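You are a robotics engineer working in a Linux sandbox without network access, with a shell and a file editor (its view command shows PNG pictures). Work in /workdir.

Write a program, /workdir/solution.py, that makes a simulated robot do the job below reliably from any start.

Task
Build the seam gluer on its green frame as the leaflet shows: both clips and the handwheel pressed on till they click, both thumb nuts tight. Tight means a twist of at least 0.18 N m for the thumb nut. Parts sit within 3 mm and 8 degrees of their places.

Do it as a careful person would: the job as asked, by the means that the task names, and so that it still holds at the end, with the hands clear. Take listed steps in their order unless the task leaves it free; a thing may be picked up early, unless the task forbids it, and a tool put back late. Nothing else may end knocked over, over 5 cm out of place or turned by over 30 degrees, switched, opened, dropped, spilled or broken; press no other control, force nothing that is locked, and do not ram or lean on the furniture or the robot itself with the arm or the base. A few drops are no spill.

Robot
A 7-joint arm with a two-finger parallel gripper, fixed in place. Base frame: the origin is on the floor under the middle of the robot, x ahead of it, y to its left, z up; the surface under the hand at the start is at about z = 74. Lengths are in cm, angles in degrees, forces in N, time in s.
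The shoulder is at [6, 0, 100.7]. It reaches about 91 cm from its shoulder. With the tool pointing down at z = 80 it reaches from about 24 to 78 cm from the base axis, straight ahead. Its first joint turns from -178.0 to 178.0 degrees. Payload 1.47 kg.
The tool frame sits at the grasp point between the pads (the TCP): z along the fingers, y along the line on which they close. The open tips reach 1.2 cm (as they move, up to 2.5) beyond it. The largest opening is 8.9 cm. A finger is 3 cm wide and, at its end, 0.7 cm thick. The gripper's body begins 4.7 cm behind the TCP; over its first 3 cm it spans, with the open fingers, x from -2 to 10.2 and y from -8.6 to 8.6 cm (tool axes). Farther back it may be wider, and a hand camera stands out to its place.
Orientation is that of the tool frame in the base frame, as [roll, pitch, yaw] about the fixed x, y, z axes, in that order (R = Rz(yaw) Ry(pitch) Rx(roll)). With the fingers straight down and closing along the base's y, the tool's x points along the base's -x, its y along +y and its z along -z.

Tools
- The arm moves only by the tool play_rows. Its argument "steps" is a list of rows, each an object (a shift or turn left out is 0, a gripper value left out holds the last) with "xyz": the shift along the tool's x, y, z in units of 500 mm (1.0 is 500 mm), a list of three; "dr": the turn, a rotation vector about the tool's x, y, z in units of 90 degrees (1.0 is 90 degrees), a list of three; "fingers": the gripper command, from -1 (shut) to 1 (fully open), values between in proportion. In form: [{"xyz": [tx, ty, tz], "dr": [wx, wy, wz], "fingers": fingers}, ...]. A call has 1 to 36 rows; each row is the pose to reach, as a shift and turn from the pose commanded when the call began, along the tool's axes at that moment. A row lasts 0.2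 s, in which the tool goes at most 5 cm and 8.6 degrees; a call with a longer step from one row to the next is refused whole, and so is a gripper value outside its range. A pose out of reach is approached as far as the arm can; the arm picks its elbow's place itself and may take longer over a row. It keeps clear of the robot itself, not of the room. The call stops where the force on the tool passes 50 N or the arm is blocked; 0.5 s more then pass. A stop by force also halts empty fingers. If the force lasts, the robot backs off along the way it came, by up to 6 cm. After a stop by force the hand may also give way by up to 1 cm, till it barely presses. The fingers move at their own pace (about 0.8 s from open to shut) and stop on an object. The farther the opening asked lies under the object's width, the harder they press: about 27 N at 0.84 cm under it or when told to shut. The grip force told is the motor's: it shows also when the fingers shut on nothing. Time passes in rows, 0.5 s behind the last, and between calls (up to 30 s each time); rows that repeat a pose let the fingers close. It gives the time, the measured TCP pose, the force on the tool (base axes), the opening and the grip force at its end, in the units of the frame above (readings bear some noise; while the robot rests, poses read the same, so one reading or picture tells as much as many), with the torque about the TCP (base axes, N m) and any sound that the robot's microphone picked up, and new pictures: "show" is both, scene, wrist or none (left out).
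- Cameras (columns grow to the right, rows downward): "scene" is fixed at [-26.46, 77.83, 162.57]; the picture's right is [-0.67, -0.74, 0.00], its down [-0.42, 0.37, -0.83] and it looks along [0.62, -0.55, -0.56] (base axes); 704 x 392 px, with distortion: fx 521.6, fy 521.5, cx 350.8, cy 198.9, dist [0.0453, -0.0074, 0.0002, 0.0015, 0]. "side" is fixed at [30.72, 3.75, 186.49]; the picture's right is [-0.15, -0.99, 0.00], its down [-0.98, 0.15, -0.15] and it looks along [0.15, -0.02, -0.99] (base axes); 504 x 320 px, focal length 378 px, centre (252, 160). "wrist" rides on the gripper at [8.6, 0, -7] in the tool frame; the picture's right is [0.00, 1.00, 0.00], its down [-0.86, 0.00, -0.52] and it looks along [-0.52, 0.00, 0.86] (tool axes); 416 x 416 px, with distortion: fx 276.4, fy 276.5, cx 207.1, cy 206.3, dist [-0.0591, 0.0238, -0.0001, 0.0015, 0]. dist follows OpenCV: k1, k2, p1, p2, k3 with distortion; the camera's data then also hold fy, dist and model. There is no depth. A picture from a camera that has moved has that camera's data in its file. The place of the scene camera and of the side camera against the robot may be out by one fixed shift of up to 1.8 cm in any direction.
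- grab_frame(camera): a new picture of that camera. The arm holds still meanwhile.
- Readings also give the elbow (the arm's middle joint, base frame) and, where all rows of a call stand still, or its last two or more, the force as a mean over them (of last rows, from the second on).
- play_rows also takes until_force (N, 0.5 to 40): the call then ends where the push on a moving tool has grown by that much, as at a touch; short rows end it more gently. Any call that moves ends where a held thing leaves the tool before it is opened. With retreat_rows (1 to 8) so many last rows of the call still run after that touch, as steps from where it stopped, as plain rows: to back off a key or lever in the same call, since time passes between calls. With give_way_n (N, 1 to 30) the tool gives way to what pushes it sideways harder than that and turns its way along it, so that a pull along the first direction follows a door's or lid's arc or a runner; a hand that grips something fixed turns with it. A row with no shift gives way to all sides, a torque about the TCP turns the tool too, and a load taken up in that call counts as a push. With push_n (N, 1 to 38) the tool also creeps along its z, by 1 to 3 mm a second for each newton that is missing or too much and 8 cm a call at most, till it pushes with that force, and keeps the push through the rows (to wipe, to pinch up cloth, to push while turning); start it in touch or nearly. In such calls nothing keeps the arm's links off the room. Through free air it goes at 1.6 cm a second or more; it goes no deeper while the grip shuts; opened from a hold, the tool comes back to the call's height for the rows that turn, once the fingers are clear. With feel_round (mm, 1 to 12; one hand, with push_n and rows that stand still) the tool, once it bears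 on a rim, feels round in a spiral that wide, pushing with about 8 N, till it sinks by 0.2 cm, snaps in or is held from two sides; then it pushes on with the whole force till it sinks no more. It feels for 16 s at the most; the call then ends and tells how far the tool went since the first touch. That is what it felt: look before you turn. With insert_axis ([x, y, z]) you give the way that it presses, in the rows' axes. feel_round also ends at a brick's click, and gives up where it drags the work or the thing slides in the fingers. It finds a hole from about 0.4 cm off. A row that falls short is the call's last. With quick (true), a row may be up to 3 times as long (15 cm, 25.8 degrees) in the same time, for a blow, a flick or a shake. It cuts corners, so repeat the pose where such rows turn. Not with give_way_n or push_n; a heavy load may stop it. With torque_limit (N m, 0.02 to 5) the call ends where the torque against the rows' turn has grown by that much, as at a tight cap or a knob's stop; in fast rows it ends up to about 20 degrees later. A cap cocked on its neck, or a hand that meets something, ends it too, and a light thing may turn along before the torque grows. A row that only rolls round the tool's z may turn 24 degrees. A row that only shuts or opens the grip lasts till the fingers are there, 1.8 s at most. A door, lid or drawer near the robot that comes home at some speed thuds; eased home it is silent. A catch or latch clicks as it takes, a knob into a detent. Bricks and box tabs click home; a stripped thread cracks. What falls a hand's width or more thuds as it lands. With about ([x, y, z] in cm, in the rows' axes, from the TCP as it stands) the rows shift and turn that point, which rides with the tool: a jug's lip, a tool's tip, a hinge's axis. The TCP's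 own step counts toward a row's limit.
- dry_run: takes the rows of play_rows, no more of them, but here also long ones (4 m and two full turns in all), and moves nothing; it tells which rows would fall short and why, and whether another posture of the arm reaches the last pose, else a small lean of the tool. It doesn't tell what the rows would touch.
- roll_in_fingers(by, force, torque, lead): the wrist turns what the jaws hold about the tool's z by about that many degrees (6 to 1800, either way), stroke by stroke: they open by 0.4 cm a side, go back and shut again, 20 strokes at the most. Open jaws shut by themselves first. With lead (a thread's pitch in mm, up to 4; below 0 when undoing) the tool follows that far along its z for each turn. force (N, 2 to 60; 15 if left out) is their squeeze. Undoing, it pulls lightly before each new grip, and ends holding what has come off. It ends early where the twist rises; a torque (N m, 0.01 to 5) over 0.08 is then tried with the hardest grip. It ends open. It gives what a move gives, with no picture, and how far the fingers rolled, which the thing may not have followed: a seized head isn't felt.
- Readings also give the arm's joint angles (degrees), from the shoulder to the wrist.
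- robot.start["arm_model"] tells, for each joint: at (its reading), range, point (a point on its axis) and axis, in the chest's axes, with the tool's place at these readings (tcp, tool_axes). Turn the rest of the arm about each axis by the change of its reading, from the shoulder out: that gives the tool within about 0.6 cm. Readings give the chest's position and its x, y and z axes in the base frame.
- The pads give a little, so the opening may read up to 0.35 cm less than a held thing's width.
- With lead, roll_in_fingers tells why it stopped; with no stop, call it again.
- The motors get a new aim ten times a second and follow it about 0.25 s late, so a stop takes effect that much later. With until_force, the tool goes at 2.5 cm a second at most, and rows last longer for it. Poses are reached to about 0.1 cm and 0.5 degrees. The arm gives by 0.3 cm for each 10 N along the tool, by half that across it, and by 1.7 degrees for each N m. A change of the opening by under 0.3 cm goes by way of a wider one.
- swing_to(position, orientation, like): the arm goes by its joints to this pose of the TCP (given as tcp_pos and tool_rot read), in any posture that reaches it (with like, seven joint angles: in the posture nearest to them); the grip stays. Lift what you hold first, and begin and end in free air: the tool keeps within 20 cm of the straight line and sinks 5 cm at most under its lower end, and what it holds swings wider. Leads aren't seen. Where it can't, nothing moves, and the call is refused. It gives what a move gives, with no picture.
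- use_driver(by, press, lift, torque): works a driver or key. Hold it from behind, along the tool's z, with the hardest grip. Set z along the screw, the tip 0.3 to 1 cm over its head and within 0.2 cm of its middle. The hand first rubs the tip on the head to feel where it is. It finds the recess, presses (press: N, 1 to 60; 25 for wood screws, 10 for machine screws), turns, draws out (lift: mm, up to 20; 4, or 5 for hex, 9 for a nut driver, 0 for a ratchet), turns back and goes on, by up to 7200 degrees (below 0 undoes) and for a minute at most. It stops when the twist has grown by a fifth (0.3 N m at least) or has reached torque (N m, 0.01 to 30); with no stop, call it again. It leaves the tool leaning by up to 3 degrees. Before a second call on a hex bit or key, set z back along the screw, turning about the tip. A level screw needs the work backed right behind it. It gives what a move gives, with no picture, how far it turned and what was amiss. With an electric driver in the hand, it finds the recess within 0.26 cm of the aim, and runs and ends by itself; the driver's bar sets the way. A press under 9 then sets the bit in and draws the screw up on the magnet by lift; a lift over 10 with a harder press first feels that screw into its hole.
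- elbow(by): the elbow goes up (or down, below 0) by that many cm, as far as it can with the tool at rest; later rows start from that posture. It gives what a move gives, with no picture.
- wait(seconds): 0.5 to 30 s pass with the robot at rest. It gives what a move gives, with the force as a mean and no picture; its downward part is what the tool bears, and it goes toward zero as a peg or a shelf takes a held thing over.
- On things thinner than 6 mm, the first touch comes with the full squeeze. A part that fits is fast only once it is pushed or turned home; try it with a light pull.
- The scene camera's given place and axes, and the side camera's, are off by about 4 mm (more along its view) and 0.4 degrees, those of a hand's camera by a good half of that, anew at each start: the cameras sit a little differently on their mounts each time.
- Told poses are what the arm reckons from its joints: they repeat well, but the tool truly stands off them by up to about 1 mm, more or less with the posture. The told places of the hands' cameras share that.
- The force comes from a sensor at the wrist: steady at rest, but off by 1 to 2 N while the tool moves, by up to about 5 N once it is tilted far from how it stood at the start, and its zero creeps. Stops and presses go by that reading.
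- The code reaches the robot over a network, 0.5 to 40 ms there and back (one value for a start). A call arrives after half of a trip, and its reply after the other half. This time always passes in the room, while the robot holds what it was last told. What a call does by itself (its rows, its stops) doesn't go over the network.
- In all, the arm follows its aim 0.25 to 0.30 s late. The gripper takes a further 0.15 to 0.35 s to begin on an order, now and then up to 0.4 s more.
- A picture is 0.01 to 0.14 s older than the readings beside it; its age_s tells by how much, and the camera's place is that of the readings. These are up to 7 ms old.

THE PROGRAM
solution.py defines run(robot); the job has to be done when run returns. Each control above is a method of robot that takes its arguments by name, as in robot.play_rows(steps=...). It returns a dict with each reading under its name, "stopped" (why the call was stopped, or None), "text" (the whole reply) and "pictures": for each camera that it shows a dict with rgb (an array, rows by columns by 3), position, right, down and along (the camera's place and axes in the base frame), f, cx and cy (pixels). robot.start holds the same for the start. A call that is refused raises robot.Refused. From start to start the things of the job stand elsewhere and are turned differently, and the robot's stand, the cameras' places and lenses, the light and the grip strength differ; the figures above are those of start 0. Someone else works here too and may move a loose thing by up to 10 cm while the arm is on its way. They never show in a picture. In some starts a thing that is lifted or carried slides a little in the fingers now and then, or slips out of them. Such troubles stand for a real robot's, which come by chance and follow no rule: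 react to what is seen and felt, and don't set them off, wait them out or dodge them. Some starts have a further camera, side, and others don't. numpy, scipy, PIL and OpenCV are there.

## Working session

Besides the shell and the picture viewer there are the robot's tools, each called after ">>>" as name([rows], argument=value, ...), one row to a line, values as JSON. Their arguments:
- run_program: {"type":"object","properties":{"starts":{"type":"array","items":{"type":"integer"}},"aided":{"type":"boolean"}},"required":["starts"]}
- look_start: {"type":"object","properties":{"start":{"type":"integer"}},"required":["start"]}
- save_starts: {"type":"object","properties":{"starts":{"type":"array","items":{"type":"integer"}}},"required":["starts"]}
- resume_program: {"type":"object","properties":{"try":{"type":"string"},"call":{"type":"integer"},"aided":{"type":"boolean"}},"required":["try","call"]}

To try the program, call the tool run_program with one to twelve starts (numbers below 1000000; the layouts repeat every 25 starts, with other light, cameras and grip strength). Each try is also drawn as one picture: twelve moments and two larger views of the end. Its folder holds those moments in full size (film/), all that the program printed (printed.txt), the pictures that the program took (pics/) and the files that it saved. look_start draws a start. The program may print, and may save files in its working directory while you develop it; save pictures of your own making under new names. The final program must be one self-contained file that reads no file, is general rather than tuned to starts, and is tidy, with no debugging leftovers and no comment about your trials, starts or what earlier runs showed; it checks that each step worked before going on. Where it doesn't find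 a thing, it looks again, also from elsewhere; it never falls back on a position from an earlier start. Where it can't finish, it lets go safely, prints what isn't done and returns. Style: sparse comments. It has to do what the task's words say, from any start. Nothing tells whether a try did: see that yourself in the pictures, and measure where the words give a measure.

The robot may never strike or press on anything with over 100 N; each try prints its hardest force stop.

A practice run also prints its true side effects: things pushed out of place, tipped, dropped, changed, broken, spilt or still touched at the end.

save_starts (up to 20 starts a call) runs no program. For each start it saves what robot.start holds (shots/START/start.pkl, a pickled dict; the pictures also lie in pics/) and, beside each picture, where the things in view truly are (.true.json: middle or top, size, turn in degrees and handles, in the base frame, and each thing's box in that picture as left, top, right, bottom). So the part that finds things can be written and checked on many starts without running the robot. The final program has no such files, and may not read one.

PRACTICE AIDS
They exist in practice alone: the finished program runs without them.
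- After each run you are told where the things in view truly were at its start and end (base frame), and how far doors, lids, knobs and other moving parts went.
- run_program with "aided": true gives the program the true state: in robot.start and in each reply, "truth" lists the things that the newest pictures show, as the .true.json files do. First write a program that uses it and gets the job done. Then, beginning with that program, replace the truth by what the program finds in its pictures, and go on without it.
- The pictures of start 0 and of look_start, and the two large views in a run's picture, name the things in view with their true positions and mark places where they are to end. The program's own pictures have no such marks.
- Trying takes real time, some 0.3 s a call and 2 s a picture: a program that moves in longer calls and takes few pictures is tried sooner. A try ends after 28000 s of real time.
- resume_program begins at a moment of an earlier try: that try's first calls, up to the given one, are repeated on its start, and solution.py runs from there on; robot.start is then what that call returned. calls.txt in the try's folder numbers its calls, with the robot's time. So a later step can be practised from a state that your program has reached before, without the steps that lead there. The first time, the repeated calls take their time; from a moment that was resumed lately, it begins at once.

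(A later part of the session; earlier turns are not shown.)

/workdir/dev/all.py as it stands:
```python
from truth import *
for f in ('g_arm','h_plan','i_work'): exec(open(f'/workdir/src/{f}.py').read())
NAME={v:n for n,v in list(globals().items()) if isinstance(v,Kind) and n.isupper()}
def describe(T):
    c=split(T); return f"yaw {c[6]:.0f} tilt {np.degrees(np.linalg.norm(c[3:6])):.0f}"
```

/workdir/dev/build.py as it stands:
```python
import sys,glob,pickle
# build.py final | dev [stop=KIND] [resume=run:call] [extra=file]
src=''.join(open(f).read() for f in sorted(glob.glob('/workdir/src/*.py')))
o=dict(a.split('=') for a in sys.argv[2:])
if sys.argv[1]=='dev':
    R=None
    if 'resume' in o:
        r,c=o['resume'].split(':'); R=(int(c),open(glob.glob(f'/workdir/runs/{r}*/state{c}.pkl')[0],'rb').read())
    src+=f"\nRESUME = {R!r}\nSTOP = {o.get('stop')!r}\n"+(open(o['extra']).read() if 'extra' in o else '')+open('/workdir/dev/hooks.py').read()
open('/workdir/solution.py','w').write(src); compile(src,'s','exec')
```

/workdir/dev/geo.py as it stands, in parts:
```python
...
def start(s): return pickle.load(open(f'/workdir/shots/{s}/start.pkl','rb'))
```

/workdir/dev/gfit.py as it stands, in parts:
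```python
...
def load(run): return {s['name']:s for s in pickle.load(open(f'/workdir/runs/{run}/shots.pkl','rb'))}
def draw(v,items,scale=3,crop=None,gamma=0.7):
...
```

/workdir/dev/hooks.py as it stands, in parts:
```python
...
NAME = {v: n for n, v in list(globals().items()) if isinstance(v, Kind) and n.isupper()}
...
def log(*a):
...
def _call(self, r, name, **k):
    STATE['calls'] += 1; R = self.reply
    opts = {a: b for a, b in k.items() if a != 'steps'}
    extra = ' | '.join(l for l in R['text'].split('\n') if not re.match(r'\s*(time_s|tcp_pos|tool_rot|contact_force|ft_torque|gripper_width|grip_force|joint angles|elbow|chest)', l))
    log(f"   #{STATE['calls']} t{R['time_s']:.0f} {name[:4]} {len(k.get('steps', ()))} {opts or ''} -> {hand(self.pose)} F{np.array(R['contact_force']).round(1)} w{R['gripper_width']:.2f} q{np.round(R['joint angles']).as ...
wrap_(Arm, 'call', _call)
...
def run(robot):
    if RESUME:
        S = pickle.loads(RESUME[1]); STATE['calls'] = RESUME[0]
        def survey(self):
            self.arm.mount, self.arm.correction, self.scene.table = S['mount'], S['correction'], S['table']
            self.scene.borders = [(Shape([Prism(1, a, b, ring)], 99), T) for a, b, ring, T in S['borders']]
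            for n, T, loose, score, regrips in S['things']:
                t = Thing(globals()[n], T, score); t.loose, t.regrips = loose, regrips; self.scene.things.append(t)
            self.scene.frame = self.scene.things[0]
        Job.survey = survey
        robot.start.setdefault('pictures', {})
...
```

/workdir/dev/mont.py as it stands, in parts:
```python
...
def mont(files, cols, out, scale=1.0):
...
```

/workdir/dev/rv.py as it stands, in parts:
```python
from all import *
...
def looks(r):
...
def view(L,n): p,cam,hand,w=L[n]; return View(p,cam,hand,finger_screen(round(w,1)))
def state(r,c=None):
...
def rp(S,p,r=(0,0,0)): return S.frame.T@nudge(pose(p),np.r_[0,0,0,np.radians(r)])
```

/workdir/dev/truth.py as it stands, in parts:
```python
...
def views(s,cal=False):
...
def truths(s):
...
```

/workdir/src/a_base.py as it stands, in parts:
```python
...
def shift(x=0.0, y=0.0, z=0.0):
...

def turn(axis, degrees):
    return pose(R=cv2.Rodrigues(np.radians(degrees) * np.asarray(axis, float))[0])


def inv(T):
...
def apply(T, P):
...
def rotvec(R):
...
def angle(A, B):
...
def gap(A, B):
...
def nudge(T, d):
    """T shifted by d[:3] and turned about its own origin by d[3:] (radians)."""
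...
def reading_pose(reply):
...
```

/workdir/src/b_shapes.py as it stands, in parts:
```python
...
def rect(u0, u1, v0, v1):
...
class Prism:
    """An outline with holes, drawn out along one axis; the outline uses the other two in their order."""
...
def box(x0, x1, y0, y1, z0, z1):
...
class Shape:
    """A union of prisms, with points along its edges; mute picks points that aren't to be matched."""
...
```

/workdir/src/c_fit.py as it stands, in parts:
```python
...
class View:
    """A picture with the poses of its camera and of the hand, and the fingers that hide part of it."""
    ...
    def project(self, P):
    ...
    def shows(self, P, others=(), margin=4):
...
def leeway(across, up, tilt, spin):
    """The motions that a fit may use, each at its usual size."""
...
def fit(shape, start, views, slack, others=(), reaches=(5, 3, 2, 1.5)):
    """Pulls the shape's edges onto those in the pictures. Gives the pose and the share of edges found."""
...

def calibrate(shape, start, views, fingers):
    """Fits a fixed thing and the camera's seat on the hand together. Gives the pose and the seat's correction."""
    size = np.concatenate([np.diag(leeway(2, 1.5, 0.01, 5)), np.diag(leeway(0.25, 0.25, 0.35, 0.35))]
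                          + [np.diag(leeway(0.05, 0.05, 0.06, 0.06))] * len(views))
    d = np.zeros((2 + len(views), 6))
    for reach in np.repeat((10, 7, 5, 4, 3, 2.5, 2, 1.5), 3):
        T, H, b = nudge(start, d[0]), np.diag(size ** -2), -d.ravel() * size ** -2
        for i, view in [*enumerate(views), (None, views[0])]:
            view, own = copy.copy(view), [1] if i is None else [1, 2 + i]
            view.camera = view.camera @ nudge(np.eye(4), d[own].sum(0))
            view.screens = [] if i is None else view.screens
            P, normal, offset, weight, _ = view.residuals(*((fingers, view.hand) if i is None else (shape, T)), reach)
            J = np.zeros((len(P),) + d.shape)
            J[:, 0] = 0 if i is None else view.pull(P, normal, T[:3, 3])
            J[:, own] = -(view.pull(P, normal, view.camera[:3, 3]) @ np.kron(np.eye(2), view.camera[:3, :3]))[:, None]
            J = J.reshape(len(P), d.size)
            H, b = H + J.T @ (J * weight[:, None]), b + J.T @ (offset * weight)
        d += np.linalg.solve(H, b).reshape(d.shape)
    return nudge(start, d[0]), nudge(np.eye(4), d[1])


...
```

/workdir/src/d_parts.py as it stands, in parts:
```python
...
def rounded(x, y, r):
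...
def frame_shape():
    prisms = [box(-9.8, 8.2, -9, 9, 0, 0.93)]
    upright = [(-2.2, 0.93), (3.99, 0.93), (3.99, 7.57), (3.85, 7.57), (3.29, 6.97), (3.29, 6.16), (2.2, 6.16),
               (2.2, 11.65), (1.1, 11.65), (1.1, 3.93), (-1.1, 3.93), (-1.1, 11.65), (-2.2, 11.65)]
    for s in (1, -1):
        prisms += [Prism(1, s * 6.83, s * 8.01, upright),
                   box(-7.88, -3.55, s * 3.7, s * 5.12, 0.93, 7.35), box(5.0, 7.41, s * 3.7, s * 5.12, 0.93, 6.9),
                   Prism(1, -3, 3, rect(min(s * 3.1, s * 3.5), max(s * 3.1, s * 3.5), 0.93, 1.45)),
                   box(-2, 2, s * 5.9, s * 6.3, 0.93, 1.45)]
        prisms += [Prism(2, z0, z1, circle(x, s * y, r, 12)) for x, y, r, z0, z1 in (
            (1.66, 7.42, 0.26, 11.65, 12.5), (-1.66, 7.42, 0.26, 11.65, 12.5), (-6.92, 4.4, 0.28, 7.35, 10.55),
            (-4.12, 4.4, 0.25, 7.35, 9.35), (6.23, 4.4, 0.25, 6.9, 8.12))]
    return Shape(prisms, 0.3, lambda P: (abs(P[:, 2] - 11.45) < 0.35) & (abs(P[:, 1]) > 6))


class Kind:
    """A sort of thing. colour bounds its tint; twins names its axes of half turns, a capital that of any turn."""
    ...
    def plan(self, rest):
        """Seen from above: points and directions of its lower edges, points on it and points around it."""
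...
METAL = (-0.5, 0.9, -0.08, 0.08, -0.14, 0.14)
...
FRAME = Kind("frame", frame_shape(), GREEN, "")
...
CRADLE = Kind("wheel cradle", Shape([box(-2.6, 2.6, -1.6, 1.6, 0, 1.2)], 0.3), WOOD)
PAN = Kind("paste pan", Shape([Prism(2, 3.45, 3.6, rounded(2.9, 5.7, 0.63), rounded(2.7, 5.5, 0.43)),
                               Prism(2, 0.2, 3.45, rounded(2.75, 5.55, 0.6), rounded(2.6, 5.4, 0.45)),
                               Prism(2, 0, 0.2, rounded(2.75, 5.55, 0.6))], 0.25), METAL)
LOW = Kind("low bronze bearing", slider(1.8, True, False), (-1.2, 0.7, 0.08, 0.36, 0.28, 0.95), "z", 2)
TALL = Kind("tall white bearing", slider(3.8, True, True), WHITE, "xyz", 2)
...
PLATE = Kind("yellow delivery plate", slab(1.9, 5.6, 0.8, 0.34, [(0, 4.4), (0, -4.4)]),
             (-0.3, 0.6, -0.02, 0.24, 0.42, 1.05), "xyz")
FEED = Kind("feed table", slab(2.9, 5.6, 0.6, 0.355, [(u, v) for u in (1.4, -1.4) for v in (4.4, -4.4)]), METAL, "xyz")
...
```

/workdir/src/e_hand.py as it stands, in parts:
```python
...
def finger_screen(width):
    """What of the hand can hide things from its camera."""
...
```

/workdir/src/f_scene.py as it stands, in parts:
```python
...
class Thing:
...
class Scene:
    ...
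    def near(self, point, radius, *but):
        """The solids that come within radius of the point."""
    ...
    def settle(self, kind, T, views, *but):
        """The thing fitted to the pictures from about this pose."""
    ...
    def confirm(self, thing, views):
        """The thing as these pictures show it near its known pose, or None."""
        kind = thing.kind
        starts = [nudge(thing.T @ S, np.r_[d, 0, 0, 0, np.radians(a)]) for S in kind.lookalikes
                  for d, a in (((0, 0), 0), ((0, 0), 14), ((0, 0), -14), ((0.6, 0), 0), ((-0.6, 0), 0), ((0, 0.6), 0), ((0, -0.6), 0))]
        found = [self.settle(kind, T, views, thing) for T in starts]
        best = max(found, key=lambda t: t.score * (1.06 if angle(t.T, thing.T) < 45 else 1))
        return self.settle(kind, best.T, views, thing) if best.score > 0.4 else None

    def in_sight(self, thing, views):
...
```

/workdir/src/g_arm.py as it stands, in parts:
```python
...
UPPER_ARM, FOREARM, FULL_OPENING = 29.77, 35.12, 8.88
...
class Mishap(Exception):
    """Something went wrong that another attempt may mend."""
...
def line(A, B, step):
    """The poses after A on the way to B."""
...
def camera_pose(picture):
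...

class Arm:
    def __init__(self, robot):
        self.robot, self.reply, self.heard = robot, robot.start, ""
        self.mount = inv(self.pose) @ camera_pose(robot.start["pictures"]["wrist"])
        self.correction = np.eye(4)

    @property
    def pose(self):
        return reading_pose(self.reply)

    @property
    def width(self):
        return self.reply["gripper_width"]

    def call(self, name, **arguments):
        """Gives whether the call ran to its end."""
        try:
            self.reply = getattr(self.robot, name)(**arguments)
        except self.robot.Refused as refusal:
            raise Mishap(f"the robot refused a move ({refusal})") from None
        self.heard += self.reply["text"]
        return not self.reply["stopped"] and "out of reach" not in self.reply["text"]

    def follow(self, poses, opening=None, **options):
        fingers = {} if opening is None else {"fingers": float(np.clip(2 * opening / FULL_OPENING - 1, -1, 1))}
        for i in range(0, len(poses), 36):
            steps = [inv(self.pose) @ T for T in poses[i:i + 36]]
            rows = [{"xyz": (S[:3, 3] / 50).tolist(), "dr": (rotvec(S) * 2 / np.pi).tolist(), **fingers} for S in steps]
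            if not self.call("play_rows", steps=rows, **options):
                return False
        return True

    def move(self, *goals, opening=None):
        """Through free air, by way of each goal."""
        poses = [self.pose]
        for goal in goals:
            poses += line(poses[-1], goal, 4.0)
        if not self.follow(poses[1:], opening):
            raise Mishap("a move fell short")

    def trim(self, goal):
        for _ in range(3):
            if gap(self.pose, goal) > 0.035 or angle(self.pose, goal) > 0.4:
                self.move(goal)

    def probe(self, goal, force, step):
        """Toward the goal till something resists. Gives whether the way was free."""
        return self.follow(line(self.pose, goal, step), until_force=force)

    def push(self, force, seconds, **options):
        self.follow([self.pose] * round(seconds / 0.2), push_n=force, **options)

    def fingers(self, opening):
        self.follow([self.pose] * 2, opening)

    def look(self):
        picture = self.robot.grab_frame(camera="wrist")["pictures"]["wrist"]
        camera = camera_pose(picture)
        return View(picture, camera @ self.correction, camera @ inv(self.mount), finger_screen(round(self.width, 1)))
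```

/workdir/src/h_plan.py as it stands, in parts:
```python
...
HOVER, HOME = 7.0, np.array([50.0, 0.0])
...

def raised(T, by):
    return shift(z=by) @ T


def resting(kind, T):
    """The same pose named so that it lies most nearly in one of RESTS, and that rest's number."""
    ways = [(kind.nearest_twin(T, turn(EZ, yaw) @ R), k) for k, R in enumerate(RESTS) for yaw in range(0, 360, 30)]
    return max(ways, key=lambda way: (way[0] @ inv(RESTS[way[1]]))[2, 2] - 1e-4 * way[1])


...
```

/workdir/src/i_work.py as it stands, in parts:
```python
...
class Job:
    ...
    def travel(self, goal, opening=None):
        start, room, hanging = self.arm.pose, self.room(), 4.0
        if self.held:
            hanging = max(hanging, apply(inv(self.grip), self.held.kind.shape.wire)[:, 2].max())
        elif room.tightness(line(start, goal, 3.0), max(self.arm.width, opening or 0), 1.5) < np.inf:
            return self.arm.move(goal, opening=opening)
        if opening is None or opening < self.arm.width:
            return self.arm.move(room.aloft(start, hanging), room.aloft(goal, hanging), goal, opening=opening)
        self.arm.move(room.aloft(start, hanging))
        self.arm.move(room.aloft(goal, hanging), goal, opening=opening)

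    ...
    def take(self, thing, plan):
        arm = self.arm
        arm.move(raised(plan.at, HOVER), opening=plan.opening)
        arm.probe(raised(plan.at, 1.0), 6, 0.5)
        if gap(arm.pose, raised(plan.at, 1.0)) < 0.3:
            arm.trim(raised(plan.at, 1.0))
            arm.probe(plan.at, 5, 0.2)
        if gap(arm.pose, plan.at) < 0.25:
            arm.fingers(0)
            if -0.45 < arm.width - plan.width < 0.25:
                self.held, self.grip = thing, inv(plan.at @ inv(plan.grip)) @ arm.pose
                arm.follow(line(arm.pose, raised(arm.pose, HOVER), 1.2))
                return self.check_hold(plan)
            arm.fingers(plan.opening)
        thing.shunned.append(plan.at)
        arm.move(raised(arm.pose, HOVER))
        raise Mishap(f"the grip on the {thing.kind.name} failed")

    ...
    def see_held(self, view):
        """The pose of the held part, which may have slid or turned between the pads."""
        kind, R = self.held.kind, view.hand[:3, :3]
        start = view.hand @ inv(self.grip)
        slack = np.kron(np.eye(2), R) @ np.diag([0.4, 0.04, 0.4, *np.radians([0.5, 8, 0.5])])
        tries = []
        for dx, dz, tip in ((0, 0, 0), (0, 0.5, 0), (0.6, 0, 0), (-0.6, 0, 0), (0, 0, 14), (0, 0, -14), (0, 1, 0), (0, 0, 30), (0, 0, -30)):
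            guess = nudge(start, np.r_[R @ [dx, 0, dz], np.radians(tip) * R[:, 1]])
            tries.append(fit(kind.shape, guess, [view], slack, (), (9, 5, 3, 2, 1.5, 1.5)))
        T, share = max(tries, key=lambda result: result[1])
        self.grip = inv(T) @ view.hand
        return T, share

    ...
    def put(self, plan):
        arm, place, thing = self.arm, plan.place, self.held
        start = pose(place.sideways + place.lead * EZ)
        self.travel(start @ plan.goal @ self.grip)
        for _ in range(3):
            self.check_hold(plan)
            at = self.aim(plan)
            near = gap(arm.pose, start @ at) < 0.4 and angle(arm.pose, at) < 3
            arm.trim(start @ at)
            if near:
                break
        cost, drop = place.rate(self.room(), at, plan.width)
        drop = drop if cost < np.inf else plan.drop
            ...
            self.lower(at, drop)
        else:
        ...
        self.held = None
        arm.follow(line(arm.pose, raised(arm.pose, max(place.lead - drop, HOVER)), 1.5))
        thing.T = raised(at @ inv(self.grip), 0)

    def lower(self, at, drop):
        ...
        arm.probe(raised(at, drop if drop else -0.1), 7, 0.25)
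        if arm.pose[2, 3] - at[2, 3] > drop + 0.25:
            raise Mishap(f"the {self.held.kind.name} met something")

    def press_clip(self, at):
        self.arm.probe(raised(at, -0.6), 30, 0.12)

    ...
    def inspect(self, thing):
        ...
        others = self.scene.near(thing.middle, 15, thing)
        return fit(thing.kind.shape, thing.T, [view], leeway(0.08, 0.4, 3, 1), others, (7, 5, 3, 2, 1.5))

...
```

View /workdir/out/m.png

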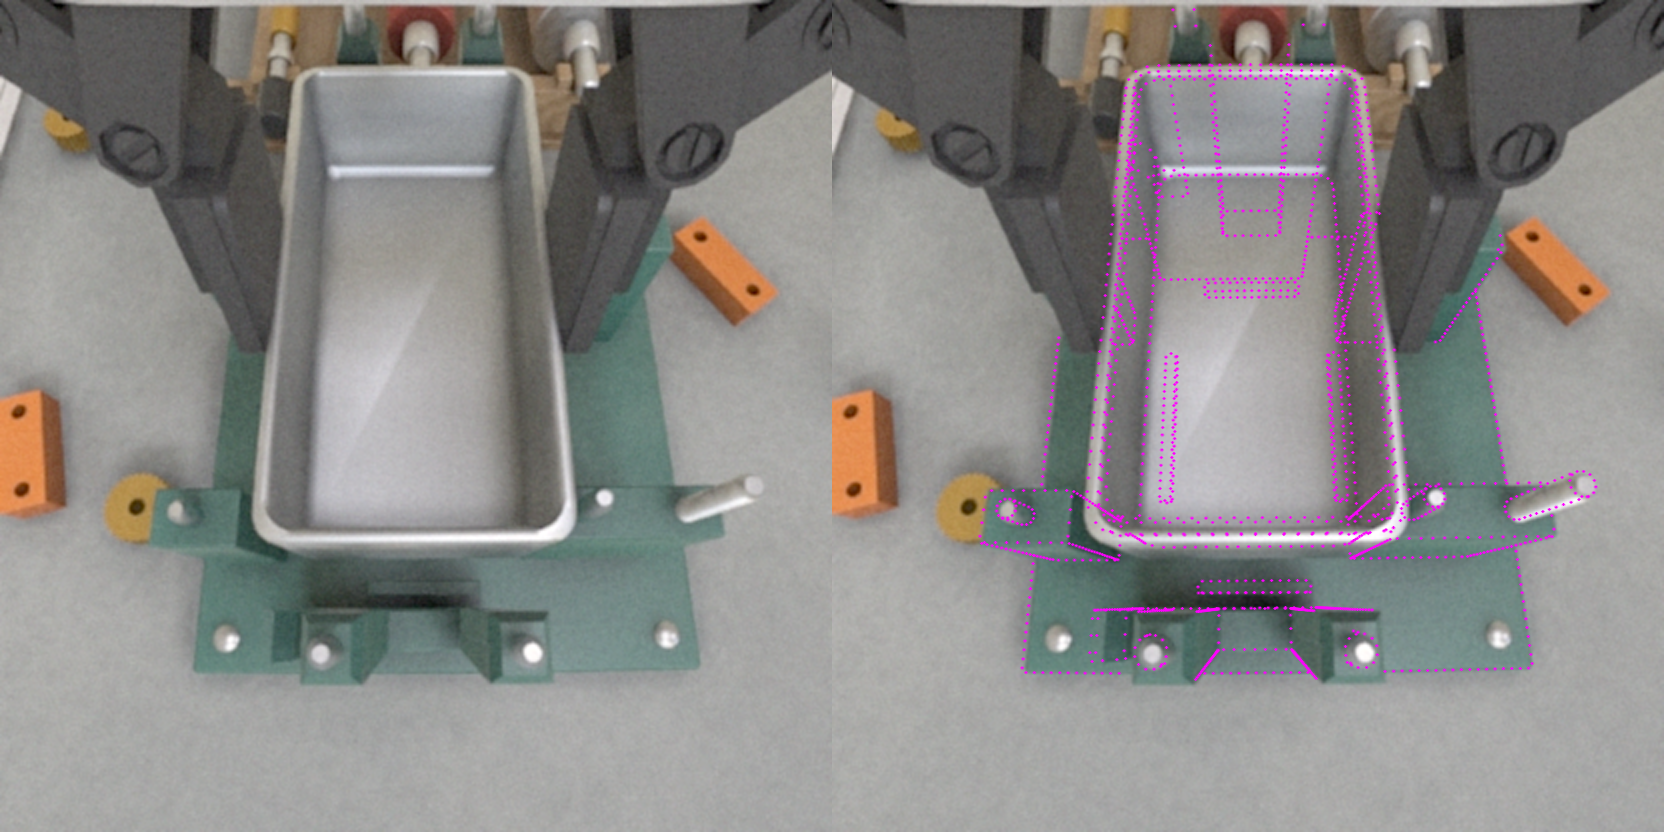

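```bash
cd /workdir/dev; cat > q.py <<'E'
from all import *
X,Y=np.meshgrid(np.arange(8,-8,-.02),np.arange(8,-8,-.02),indexing='ij'); L=[]
for z in (0.93,1.55):
    acc=0;n=0
    for s in (1,3,5,6,11):
        Tf=pickle.load(open(f'../data/c{s}.pkl','rb'))[0]
        for v in views(s,True)[8:]:
            P=apply(Tf,np.dstack([X,Y,0*X+z])); uv=v.project(P).astype(np.float32)
            Pc=apply(Tf,np.dstack([X,Y,0*X+1.65]))[::8,::8]; ok=v.shows(Pc.reshape(-1,3),[(FRAME.shape,Tf)]).reshape(Pc.shape[:2])
            ok=cv2.resize(ok.astype(np.float32),X.shape[::-1]); im=cv2.remap(v.tint[...,0],uv,None,cv2.INTER_CUBIC)
            acc=acc+ok*im; n=n+ok
    im=acc/np.maximum(n,1e-3); m=np.median(im[300:500,300:500]); im=np.clip(128+(im-m)*250,0,255).astype(np.uint8); im=cv2.cvtColor(im,8)
    for k in range(-7,8):
        p=int((8-k)/.02); cv2.line(im,(p,390),(p,410),(0,0,255)); cv2.line(im,(390,p),(410,p),(0,0,255))
    L.append(im)
mont(L,2,'../out/m.png')
E
python q.py
```

```text
(no output)
```

View /workdir/out/m.png

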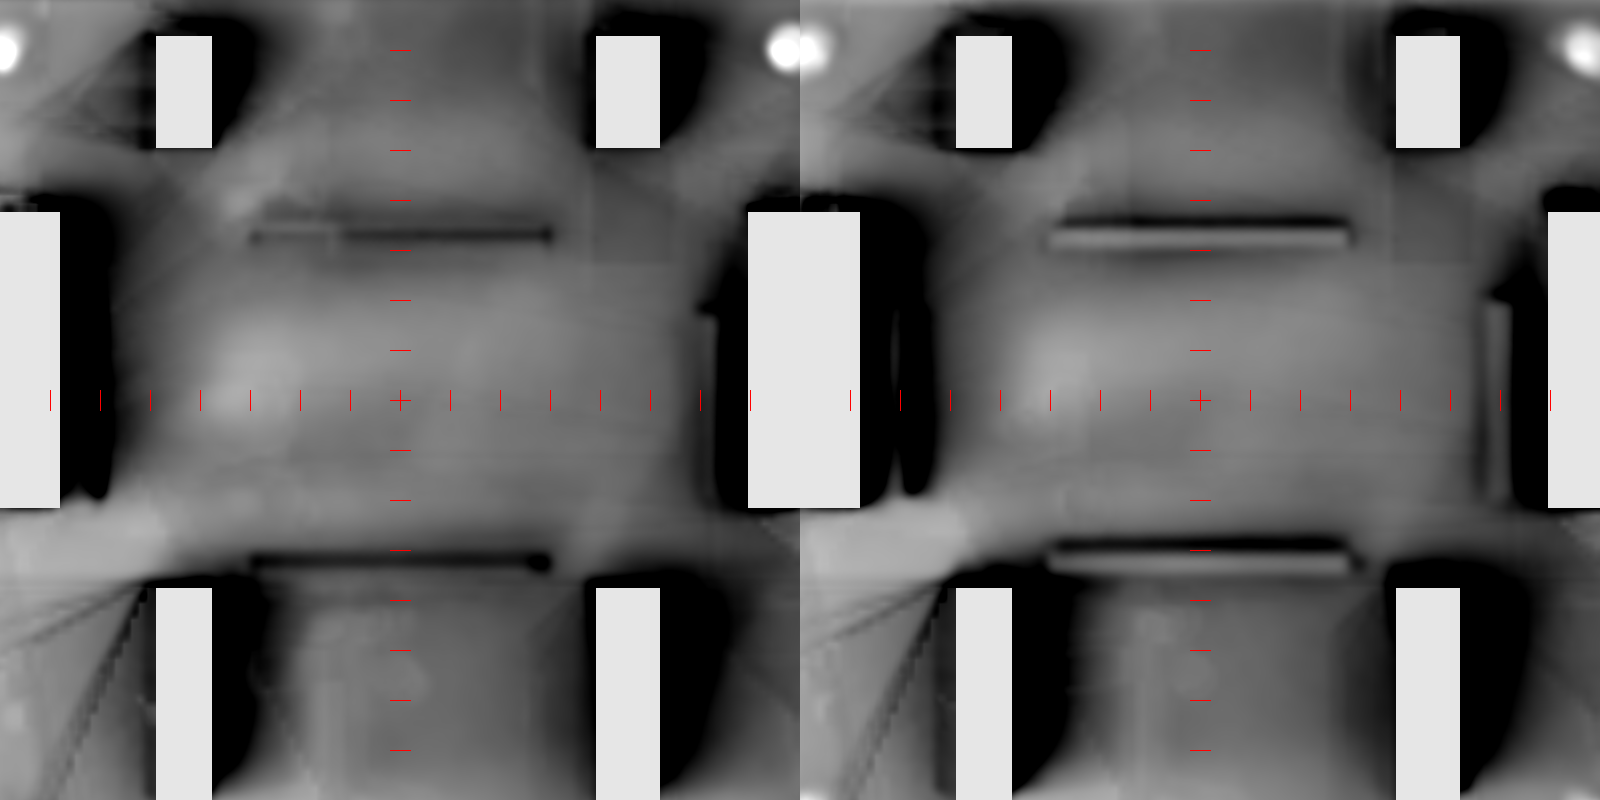

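```bash
cd /workdir/dev; cat > q.py <<'E'
from rv import *
seen=set()
for k,T,o in truths(2):
    if k not in seen: seen.add(k); print(NAME[k],{a:b for a,b in o.items() if a not in('name','centre','yaw','box')},(k.shape.high-k.shape.low).round(2))
L=looks('010'); S=state('010'); v=view(L,45)
T=rp(S,(0.14,-0.16,8.38),(.4,-.4,0)); v0=view(L,35); t=S.confirm([t for t in S.things if t.kind is PAN][0],[v0])
a=draw(v,[(PAN.shape,T)],5); b=draw(v0,[(PAN.shape,t.T)],5)
mont([a[1150:1500,550:1550],a[100:550,550:1550],cv2.resize(b[300:1700,500:1600],None,fx=.64,fy=.64)[:450],cv2.resize(b[300:1700,500:1600],None,fx=.64,fy=.64)[450:]],2,'../out/m.png',.85)
E
python q.py
```

```text
LOW {'size': [1.9, 3.2, 1.8], 'tilt': 0, 'foot_top_z': [74.0, 75.8]} [3.2  1.92 1.8 ]
TALL {'size': [1.9, 3.2, 3.8], 'tilt': 0, 'foot_top_z': [74.0, 77.8]} [3.2  1.92 3.8 ]
BLOCK {'size': [1.9, 3.2, 2.1], 'tilt': 0, 'foot_top_z': [74.0, 76.1]} [3.2  1.92 2.08]
STEEL {'size': [4.4, 4.4, 19.4], 'tilt': 90, 'foot_top_z': [74.9, 80.1]} [ 4.43 19.4   4.43]
RUBBER {'size': [3.2, 3.2, 17.2], 'tilt': 90, 'foot_top_z': [75.6, 79.4]} [ 3.22 17.2   3.22]
ROD {'size': [1.6, 1.6, 18.6], 'tilt': 90, 'foot_top_z': [76.5, 78.3]} [ 1.57 18.65  1.57]
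PAN {'size': [11.4, 5.8, 3.6], 'tilt': 0, 'foot_top_z': [74.0, 77.6]} [ 5.8 11.4  3.6]
FEED {'size': [11.2, 5.8, 0.6], 'tilt': 0, 'foot_top_z': [75.4, 76.0]} [ 5.8 11.2  0.6]
PLATE {'size': [11.2, 3.8, 0.8], 'tilt': 0, 'foot_top_z': [75.4, 76.2]} [ 3.8 11.2  0.8]
GUIDE {'size': [1.6, 5.4, 1.2], 'tilt': 0, 'foot_top_z': [74.0, 75.2]} [5.4 1.6 1.2]
CLIP {'size': [1.8, 4.8, 1.4], 'tilt': 0, 'foot_top_z': [74.0, 75.4]} [4.8 1.8 1.4]
NUT {'size': [2.6, 2.6, 1.5], 'tilt': 0, 'foot_top_z': [74.0, 75.5]} [2.57 2.57 1.42]
```

View /workdir/out/m.png

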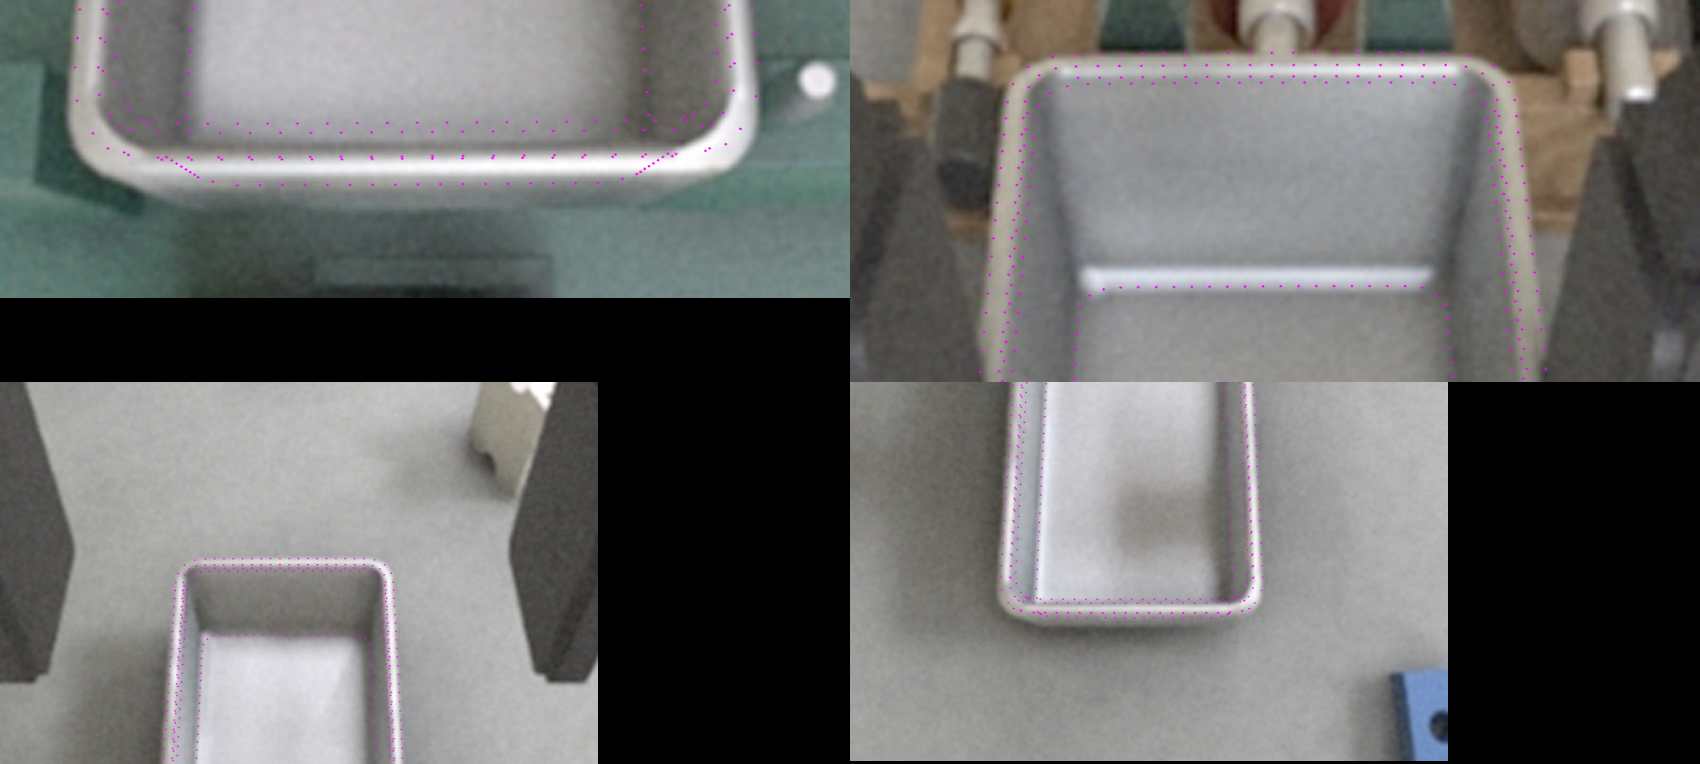

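```bash
cd /workdir; python - <<'E'
s=open('src/d_parts.py').read()
a=s.index('PAN = Kind('); b=s.index('LOW = Kind(')
s=s[:a]+'''PAN = Kind("paste pan", Shape([Prism(2, 0.3, 3.6, rounded(2.9, 5.7, 0.66), rounded(2.66, 5.46, 0.45)),
                               Prism(2, 0, 0.3, rounded(2.9, 5.7, 0.66))], 0.25), METAL)
'''+s[b:]
s=s.replace("rect(min(s * 3.1, s * 3.5), max(s * 3.1, s * 3.5), 0.93, 1.45)","rect(min(s * 3.05, s * 3.45), max(s * 3.05, s * 3.45), 0.93, 1.55)").replace("box(-2, 2, s * 5.9, s * 6.3, 0.93, 1.45)","box(-2, 2, s * 5.83, s * 6.23, 0.93, 1.55)")
open('src/d_parts.py','w').write(s)
s=open('src/c_fit.py').read()
s=s.replace("def calibrate(",'''def polish(shape, T, views, slack, others=()):
    """A fit from several poses close by, since neighbouring edges are easily taken for one another."""
    steps = [np.zeros(6)] + [s * d / np.linalg.norm(d[:3]) for d in slack.T if np.linalg.norm(d[:3]) > 0.1 for s in (0.2, -0.2)]
    return max((fit(shape, nudge(T, d), views, slack, others, (2.5, 2, 1.5, 1.5)) for d in steps), key=lambda result: result[1])


def calibrate(''')
open('src/c_fit.py','w').write(s)
s=open('src/g_arm.py').read()
a=s.index("class Arm:")
s=s[:a]+'''class Arm:
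    """aim is the pose last commanded, pose the one measured."""

    def __init__(self, robot):
        self.robot, self.reply, self.heard = robot, robot.start, ""
        self.aim = self.pose
        self.mount = inv(self.pose) @ camera_pose(robot.start["pictures"]["wrist"])
        self.correction = np.eye(4)

    @property
    def pose(self):
        return reading_pose(self.reply)

    @property
    def width(self):
        return self.reply["gripper_width"]

    def call(self, name, **arguments):
        """Gives whether the call ran to its end."""
        try:
            self.reply = getattr(self.robot, name)(**arguments)
        except self.robot.Refused as refusal:
            raise Mishap(f"the robot refused a move ({refusal})") from None
        self.aim = self.pose
        self.heard += self.reply["text"]
        return not self.reply["stopped"] and "out of reach" not in self.reply["text"]

    def follow(self, poses, opening=None, **options):
        fingers = {} if opening is None else {"fingers": float(np.clip(2 * opening / FULL_OPENING - 1, -1, 1))}
        for i in range(0, len(poses), 36):
            way = [self.aim] + poses[i:i + 36]
            steps = [inv(way[0]) @ T for T in way[1:]]
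            rows = [{"xyz": (S[:3, 3] / 50).tolist(), "dr": (rotvec(S) * 2 / np.pi).tolist(), **fingers} for S in steps]
            ran = self.call("play_rows", steps=rows, **options)
            aim = way[-1] if ran else min(line(way[0], way[-1], 0.05), key=lambda T: gap(T, self.pose))
            if "push_n" not in options and gap(aim, self.pose) < 0.3 and angle(aim, self.pose) < 1.5:
                miss = np.r_[self.pose[:3, 3] - aim[:3, 3], rotvec(self.pose @ inv(aim))]
                self.aim = nudge(aim, 0.2 * miss * ran)
            if not ran:
                return False
        return True

    def move(self, *goals, opening=None, step=4.0):
        """Through free air, by way of each goal."""
        poses = [self.aim]
        for goal in goals:
            poses += line(poses[-1], goal, step)
        if not self.follow(poses[1:], opening):
            raise Mishap("a move fell short")

    def rise(self, by, step=1.5):
        self.move(raised(self.aim, by), step=step)

    def probe(self, goal, force, step):
        """Toward the goal till something resists. Gives whether the way was free."""
        return self.follow(line(self.aim, goal, step), until_force=force)

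    def push(self, force, seconds, **options):
        self.follow([self.aim] * round(seconds / 0.2), push_n=force, **options)

    def fingers(self, opening):
        self.follow([self.aim] * 2, opening)

    def look(self):
        picture = self.robot.grab_frame(camera="wrist")["pictures"]["wrist"]
        camera = camera_pose(picture)
        return View(picture, camera @ self.correction, camera @ inv(self.mount), finger_screen(round(self.width, 1)))
'''
open('src/g_arm.py','w').write(s)
s=open('src/h_plan.py').read()
a=s.index("def raised("); b=s.index("def resting(")
s=s[:a]+s[b:]
open('src/h_plan.py','w').write(s)
s=open('src/a_base.py').read()
s=s.replace("def turn(","def raised(T, by):\n    return shift(z=by) @ T\n\n\ndef turn(")
open('src/a_base.py','w').write(s)
s=open('src/f_scene.py').read()
s=s.replace("""        return self.settle(kind, best.T, views, thing) if best.score > 0.4 else None
""","""        if best.score > 0.4:
            others = self.near(best.middle, 12, thing)
            T = polish(kind.shape, best.T, views, leeway(0.3, 0.3, 3 if kind in (PLATE, FEED) else 0.3, 3), others)[0]
            return Thing(kind, raised(T, max(self.table - apply(T, kind.shape.wire)[:, 2].min(), 0)), best.score)
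""")
open('src/f_scene.py','w').write(s)
s=open('src/i_work.py').read()
s=s.replace("start, room, hanging = self.arm.pose,","start, room, hanging = self.arm.aim,")
s=s.replace("""        arm.probe(raised(plan.at, 1.0), 6, 0.5)
        if gap(arm.pose, raised(plan.at, 1.0)) < 0.3:
            arm.trim(raised(plan.at, 1.0))
            arm.probe(plan.at, 5, 0.2)
        if gap(arm.pose, plan.at) < 0.25:
""","""        if arm.probe(raised(plan.at, 1.0), 6, 0.5):
            arm.probe(plan.at, 5, 0.2)
        if gap(arm.pose, plan.at) < 0.3:
""")
s=s.replace("arm.follow(line(arm.pose, raised(arm.pose, HOVER), 1.2))","arm.rise(HOVER)")
s=s.replace("arm.move(raised(arm.pose, HOVER))","arm.rise(HOVER)")
s=s.replace("""        T, share = max(tries, key=lambda result: result[1])
""","""        T, share = polish(kind.shape, max(tries, key=lambda result: result[1])[0], [view], slack)
""")
s=s.replace("            arm.trim(start @ at)\n","            arm.move(start @ at)\n")
s=s.replace("arm.follow(line(arm.pose, raised(arm.pose, max(place.lead - drop, HOVER)), 1.5))","arm.rise(max(place.lead - drop, HOVER))")
s=s.replace("""        if arm.pose[2, 3] - at[2, 3] > drop + 0.25:
            raise""","""        if arm.pose[2, 3] - at[2, 3] > drop + 0.25:
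            arm.push(10, 1, feel_round=4, insert_axis=(-arm.aim[2, :3]).tolist())
            arm.probe(raised(at, drop if drop else -0.1), 7, 0.25)
        if arm.pose[2, 3] - at[2, 3] > drop + 0.25:
            raise""")
s=s.replace("        return fit(thing.kind.shape, thing.T, [view], leeway(0.08, 0.4, 3, 1), others, (7, 5, 3, 2, 1.5))","        T = fit(thing.kind.shape, thing.T, [view], leeway(0.08, 0.4, 3, 1), others, (7, 5, 3, 2, 1.5))[0]\n        return polish(thing.kind.shape, T, [view], leeway(0.08, 0.4, 3, 1), others)")
open('src/i_work.py','w').write(s)
s=open('dev/hooks.py').read()
s=s.replace("joint angles|elbow|chest)","joint angles|joints allow|mean force|elbow|chest)")
s=s.replace("{extra[:400]}\")","{extra[:500].replace('the force on the tool changed by as much as was asked; the commanded pose now lies on the row', '').replace('s line, as far along as the tool got', '')}\")")
open('dev/hooks.py','w').write(s)
E
python dev/build.py dev resume=010:33; sed -n 30,35p runs/010_start2/calls.txt
```

```text
30 37.7 s play_rows
31 37.7 s grab_frame
32 39.8 s play_rows
33 39.9 s grab_frame
34 73.2 s play_rows
35 73.2 s grab_frame
```

```bash
cd /workdir; sed -i "s/STATE\['calls'\] = RESUME\[0\]/STATE['calls'] = RESUME[0] - 1/" dev/hooks.py; python dev/build.py dev resume=010:33; cat > dev/lg.sh <<'E'
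#!/bin/bash
# lg.sh run [from-pattern] [width]
f=$(ls -d /workdir/runs/$1*|head -1)/log.txt
sed -n "/${2:-MOUNT}/,\$p" $f | grep -v "^  File\|^    [a-zA-Z~^]\|^ *[~^]" | sed 's/  */ /g; s/\[ /[/g' | cut -c1-${3:-330}
E
chmod +x dev/lg.sh
```

```text
(no output)
```

>>> resume_program(try="010_start2", call=32)

```text
start 2: the program ran to its end; ended at 242 s after 100 calls; force stops 0; side effects: none; picture: runs/011_start2/film.png
truly, at the start (base frame, cm): low bronze bearing middle [43.1, 17.3, 74.9], turned -103.0 degrees; low bronze bearing middle [34.8, 21.0, 74.9], turned 139.0 degrees; tall white bearing middle [48.7, 25.2, 75.9], turned -63.0 degrees; tall white bearing middle [70.9, 49.3, 75.9], turned 91.0 degrees; black pressure block middle [36.5, -3.0, 75.0], turned -51.0 degrees; black pressure block middle [39.8, 27.4, 75.0], turned -131.0 degrees; steel paste roller middle [49.4, -26.3, 77.5], turned 0.0 degrees; red rubber roller middle [56.9, -25.2, 77.5], turned 0.0 degrees; brass metering rod middle [63.4, -24.1, 77.4], turned 0.0 degrees; paste pan middle [61.7, 18.1, 75.8], turned -177.0 degrees; feed table middle [51.5, 39.3, 75.7], turned -84.0 degrees; yellow delivery plate middle [63.7, 39.0, 75.8], turned -90.0 degrees; blue side guide middle [75.3, 35.8, 74.6], turned 148.0 degrees; blue side guide middle [70.8, 26.1, 74.6], turned 96.0 degrees; orange clip middle [72.8, -0.8, 74.7], turned 15.0 degrees; thumb nut middle [67.7, 1.5, 74.7], turned 85.0 degrees
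truly, at the end (base frame, cm): low bronze bearing middle [57.0, -9.1, 78.9], turned -90.0 degrees; low bronze bearing middle [57.1, 5.7, 78.9], turned 90.0 degrees; tall white bearing middle [56.9, -9.1, 81.7], turned -91.0 degrees; tall white bearing middle [71.1, 40.3, 75.6], turned -10.0 degrees; black pressure block middle [36.5, -3.0, 75.0], turned -51.0 degrees; black pressure block middle [39.8, 27.4, 75.0], turned -131.0 degrees; steel paste roller middle [57.0, -2.8, 79.8], turned 0.0 degrees; red rubber roller middle [56.9, -25.2, 77.5], turned 0.0 degrees; brass metering rod middle [59.9, -0.7, 80.6], turned 0.0 degrees; paste pan middle [57.0, -1.6, 76.8], turned -90.0 degrees; feed table middle [51.5, 39.3, 75.7], turned -84.0 degrees; yellow delivery plate middle [63.7, 39.0, 75.8], turned -90.0 degrees; blue side guide middle [75.3, 35.8, 74.6], turned 148.0 degrees; blue side guide middle [70.8, 26.1, 74.6], turned 96.0 degrees; orange clip middle [72.8, -0.8, 74.7], turned 15.0 degrees; thumb nut middle [67.7, 1.5, 74.7], turned 85.0 degrees
 r = f(self, *a, **k)
  File "solution.py", line 1335, in mount
    self.put(plan)
    ~~~~~~~~^^^^^^
  File "solution.py", line 1283, in put
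    self.travel(start @ plan.goal @ self.grip)
    ~~~~~~~~~~~^^^^^^^^^^^^^^^^^^^^^^^^^^^^^^^
  File "solution.py", line 1129, in travel
    return self.arm.move(room.aloft(start, hanging), room.aloft(goal, hanging), goal, opening=opening)
           ~~~~~~~~~~~~~^^^^^^^^^^^^^^^^^^^^^^^^^^^^^^^^^^^^^^^^^^^^^^^^^^^^^^^^^^^^^^^^^^^^^^^^^^^^^^
  File "solution.py", line 883, in move
    raise Mishap("a move fell short")
<run_path>.Mishap: a move fell short
```

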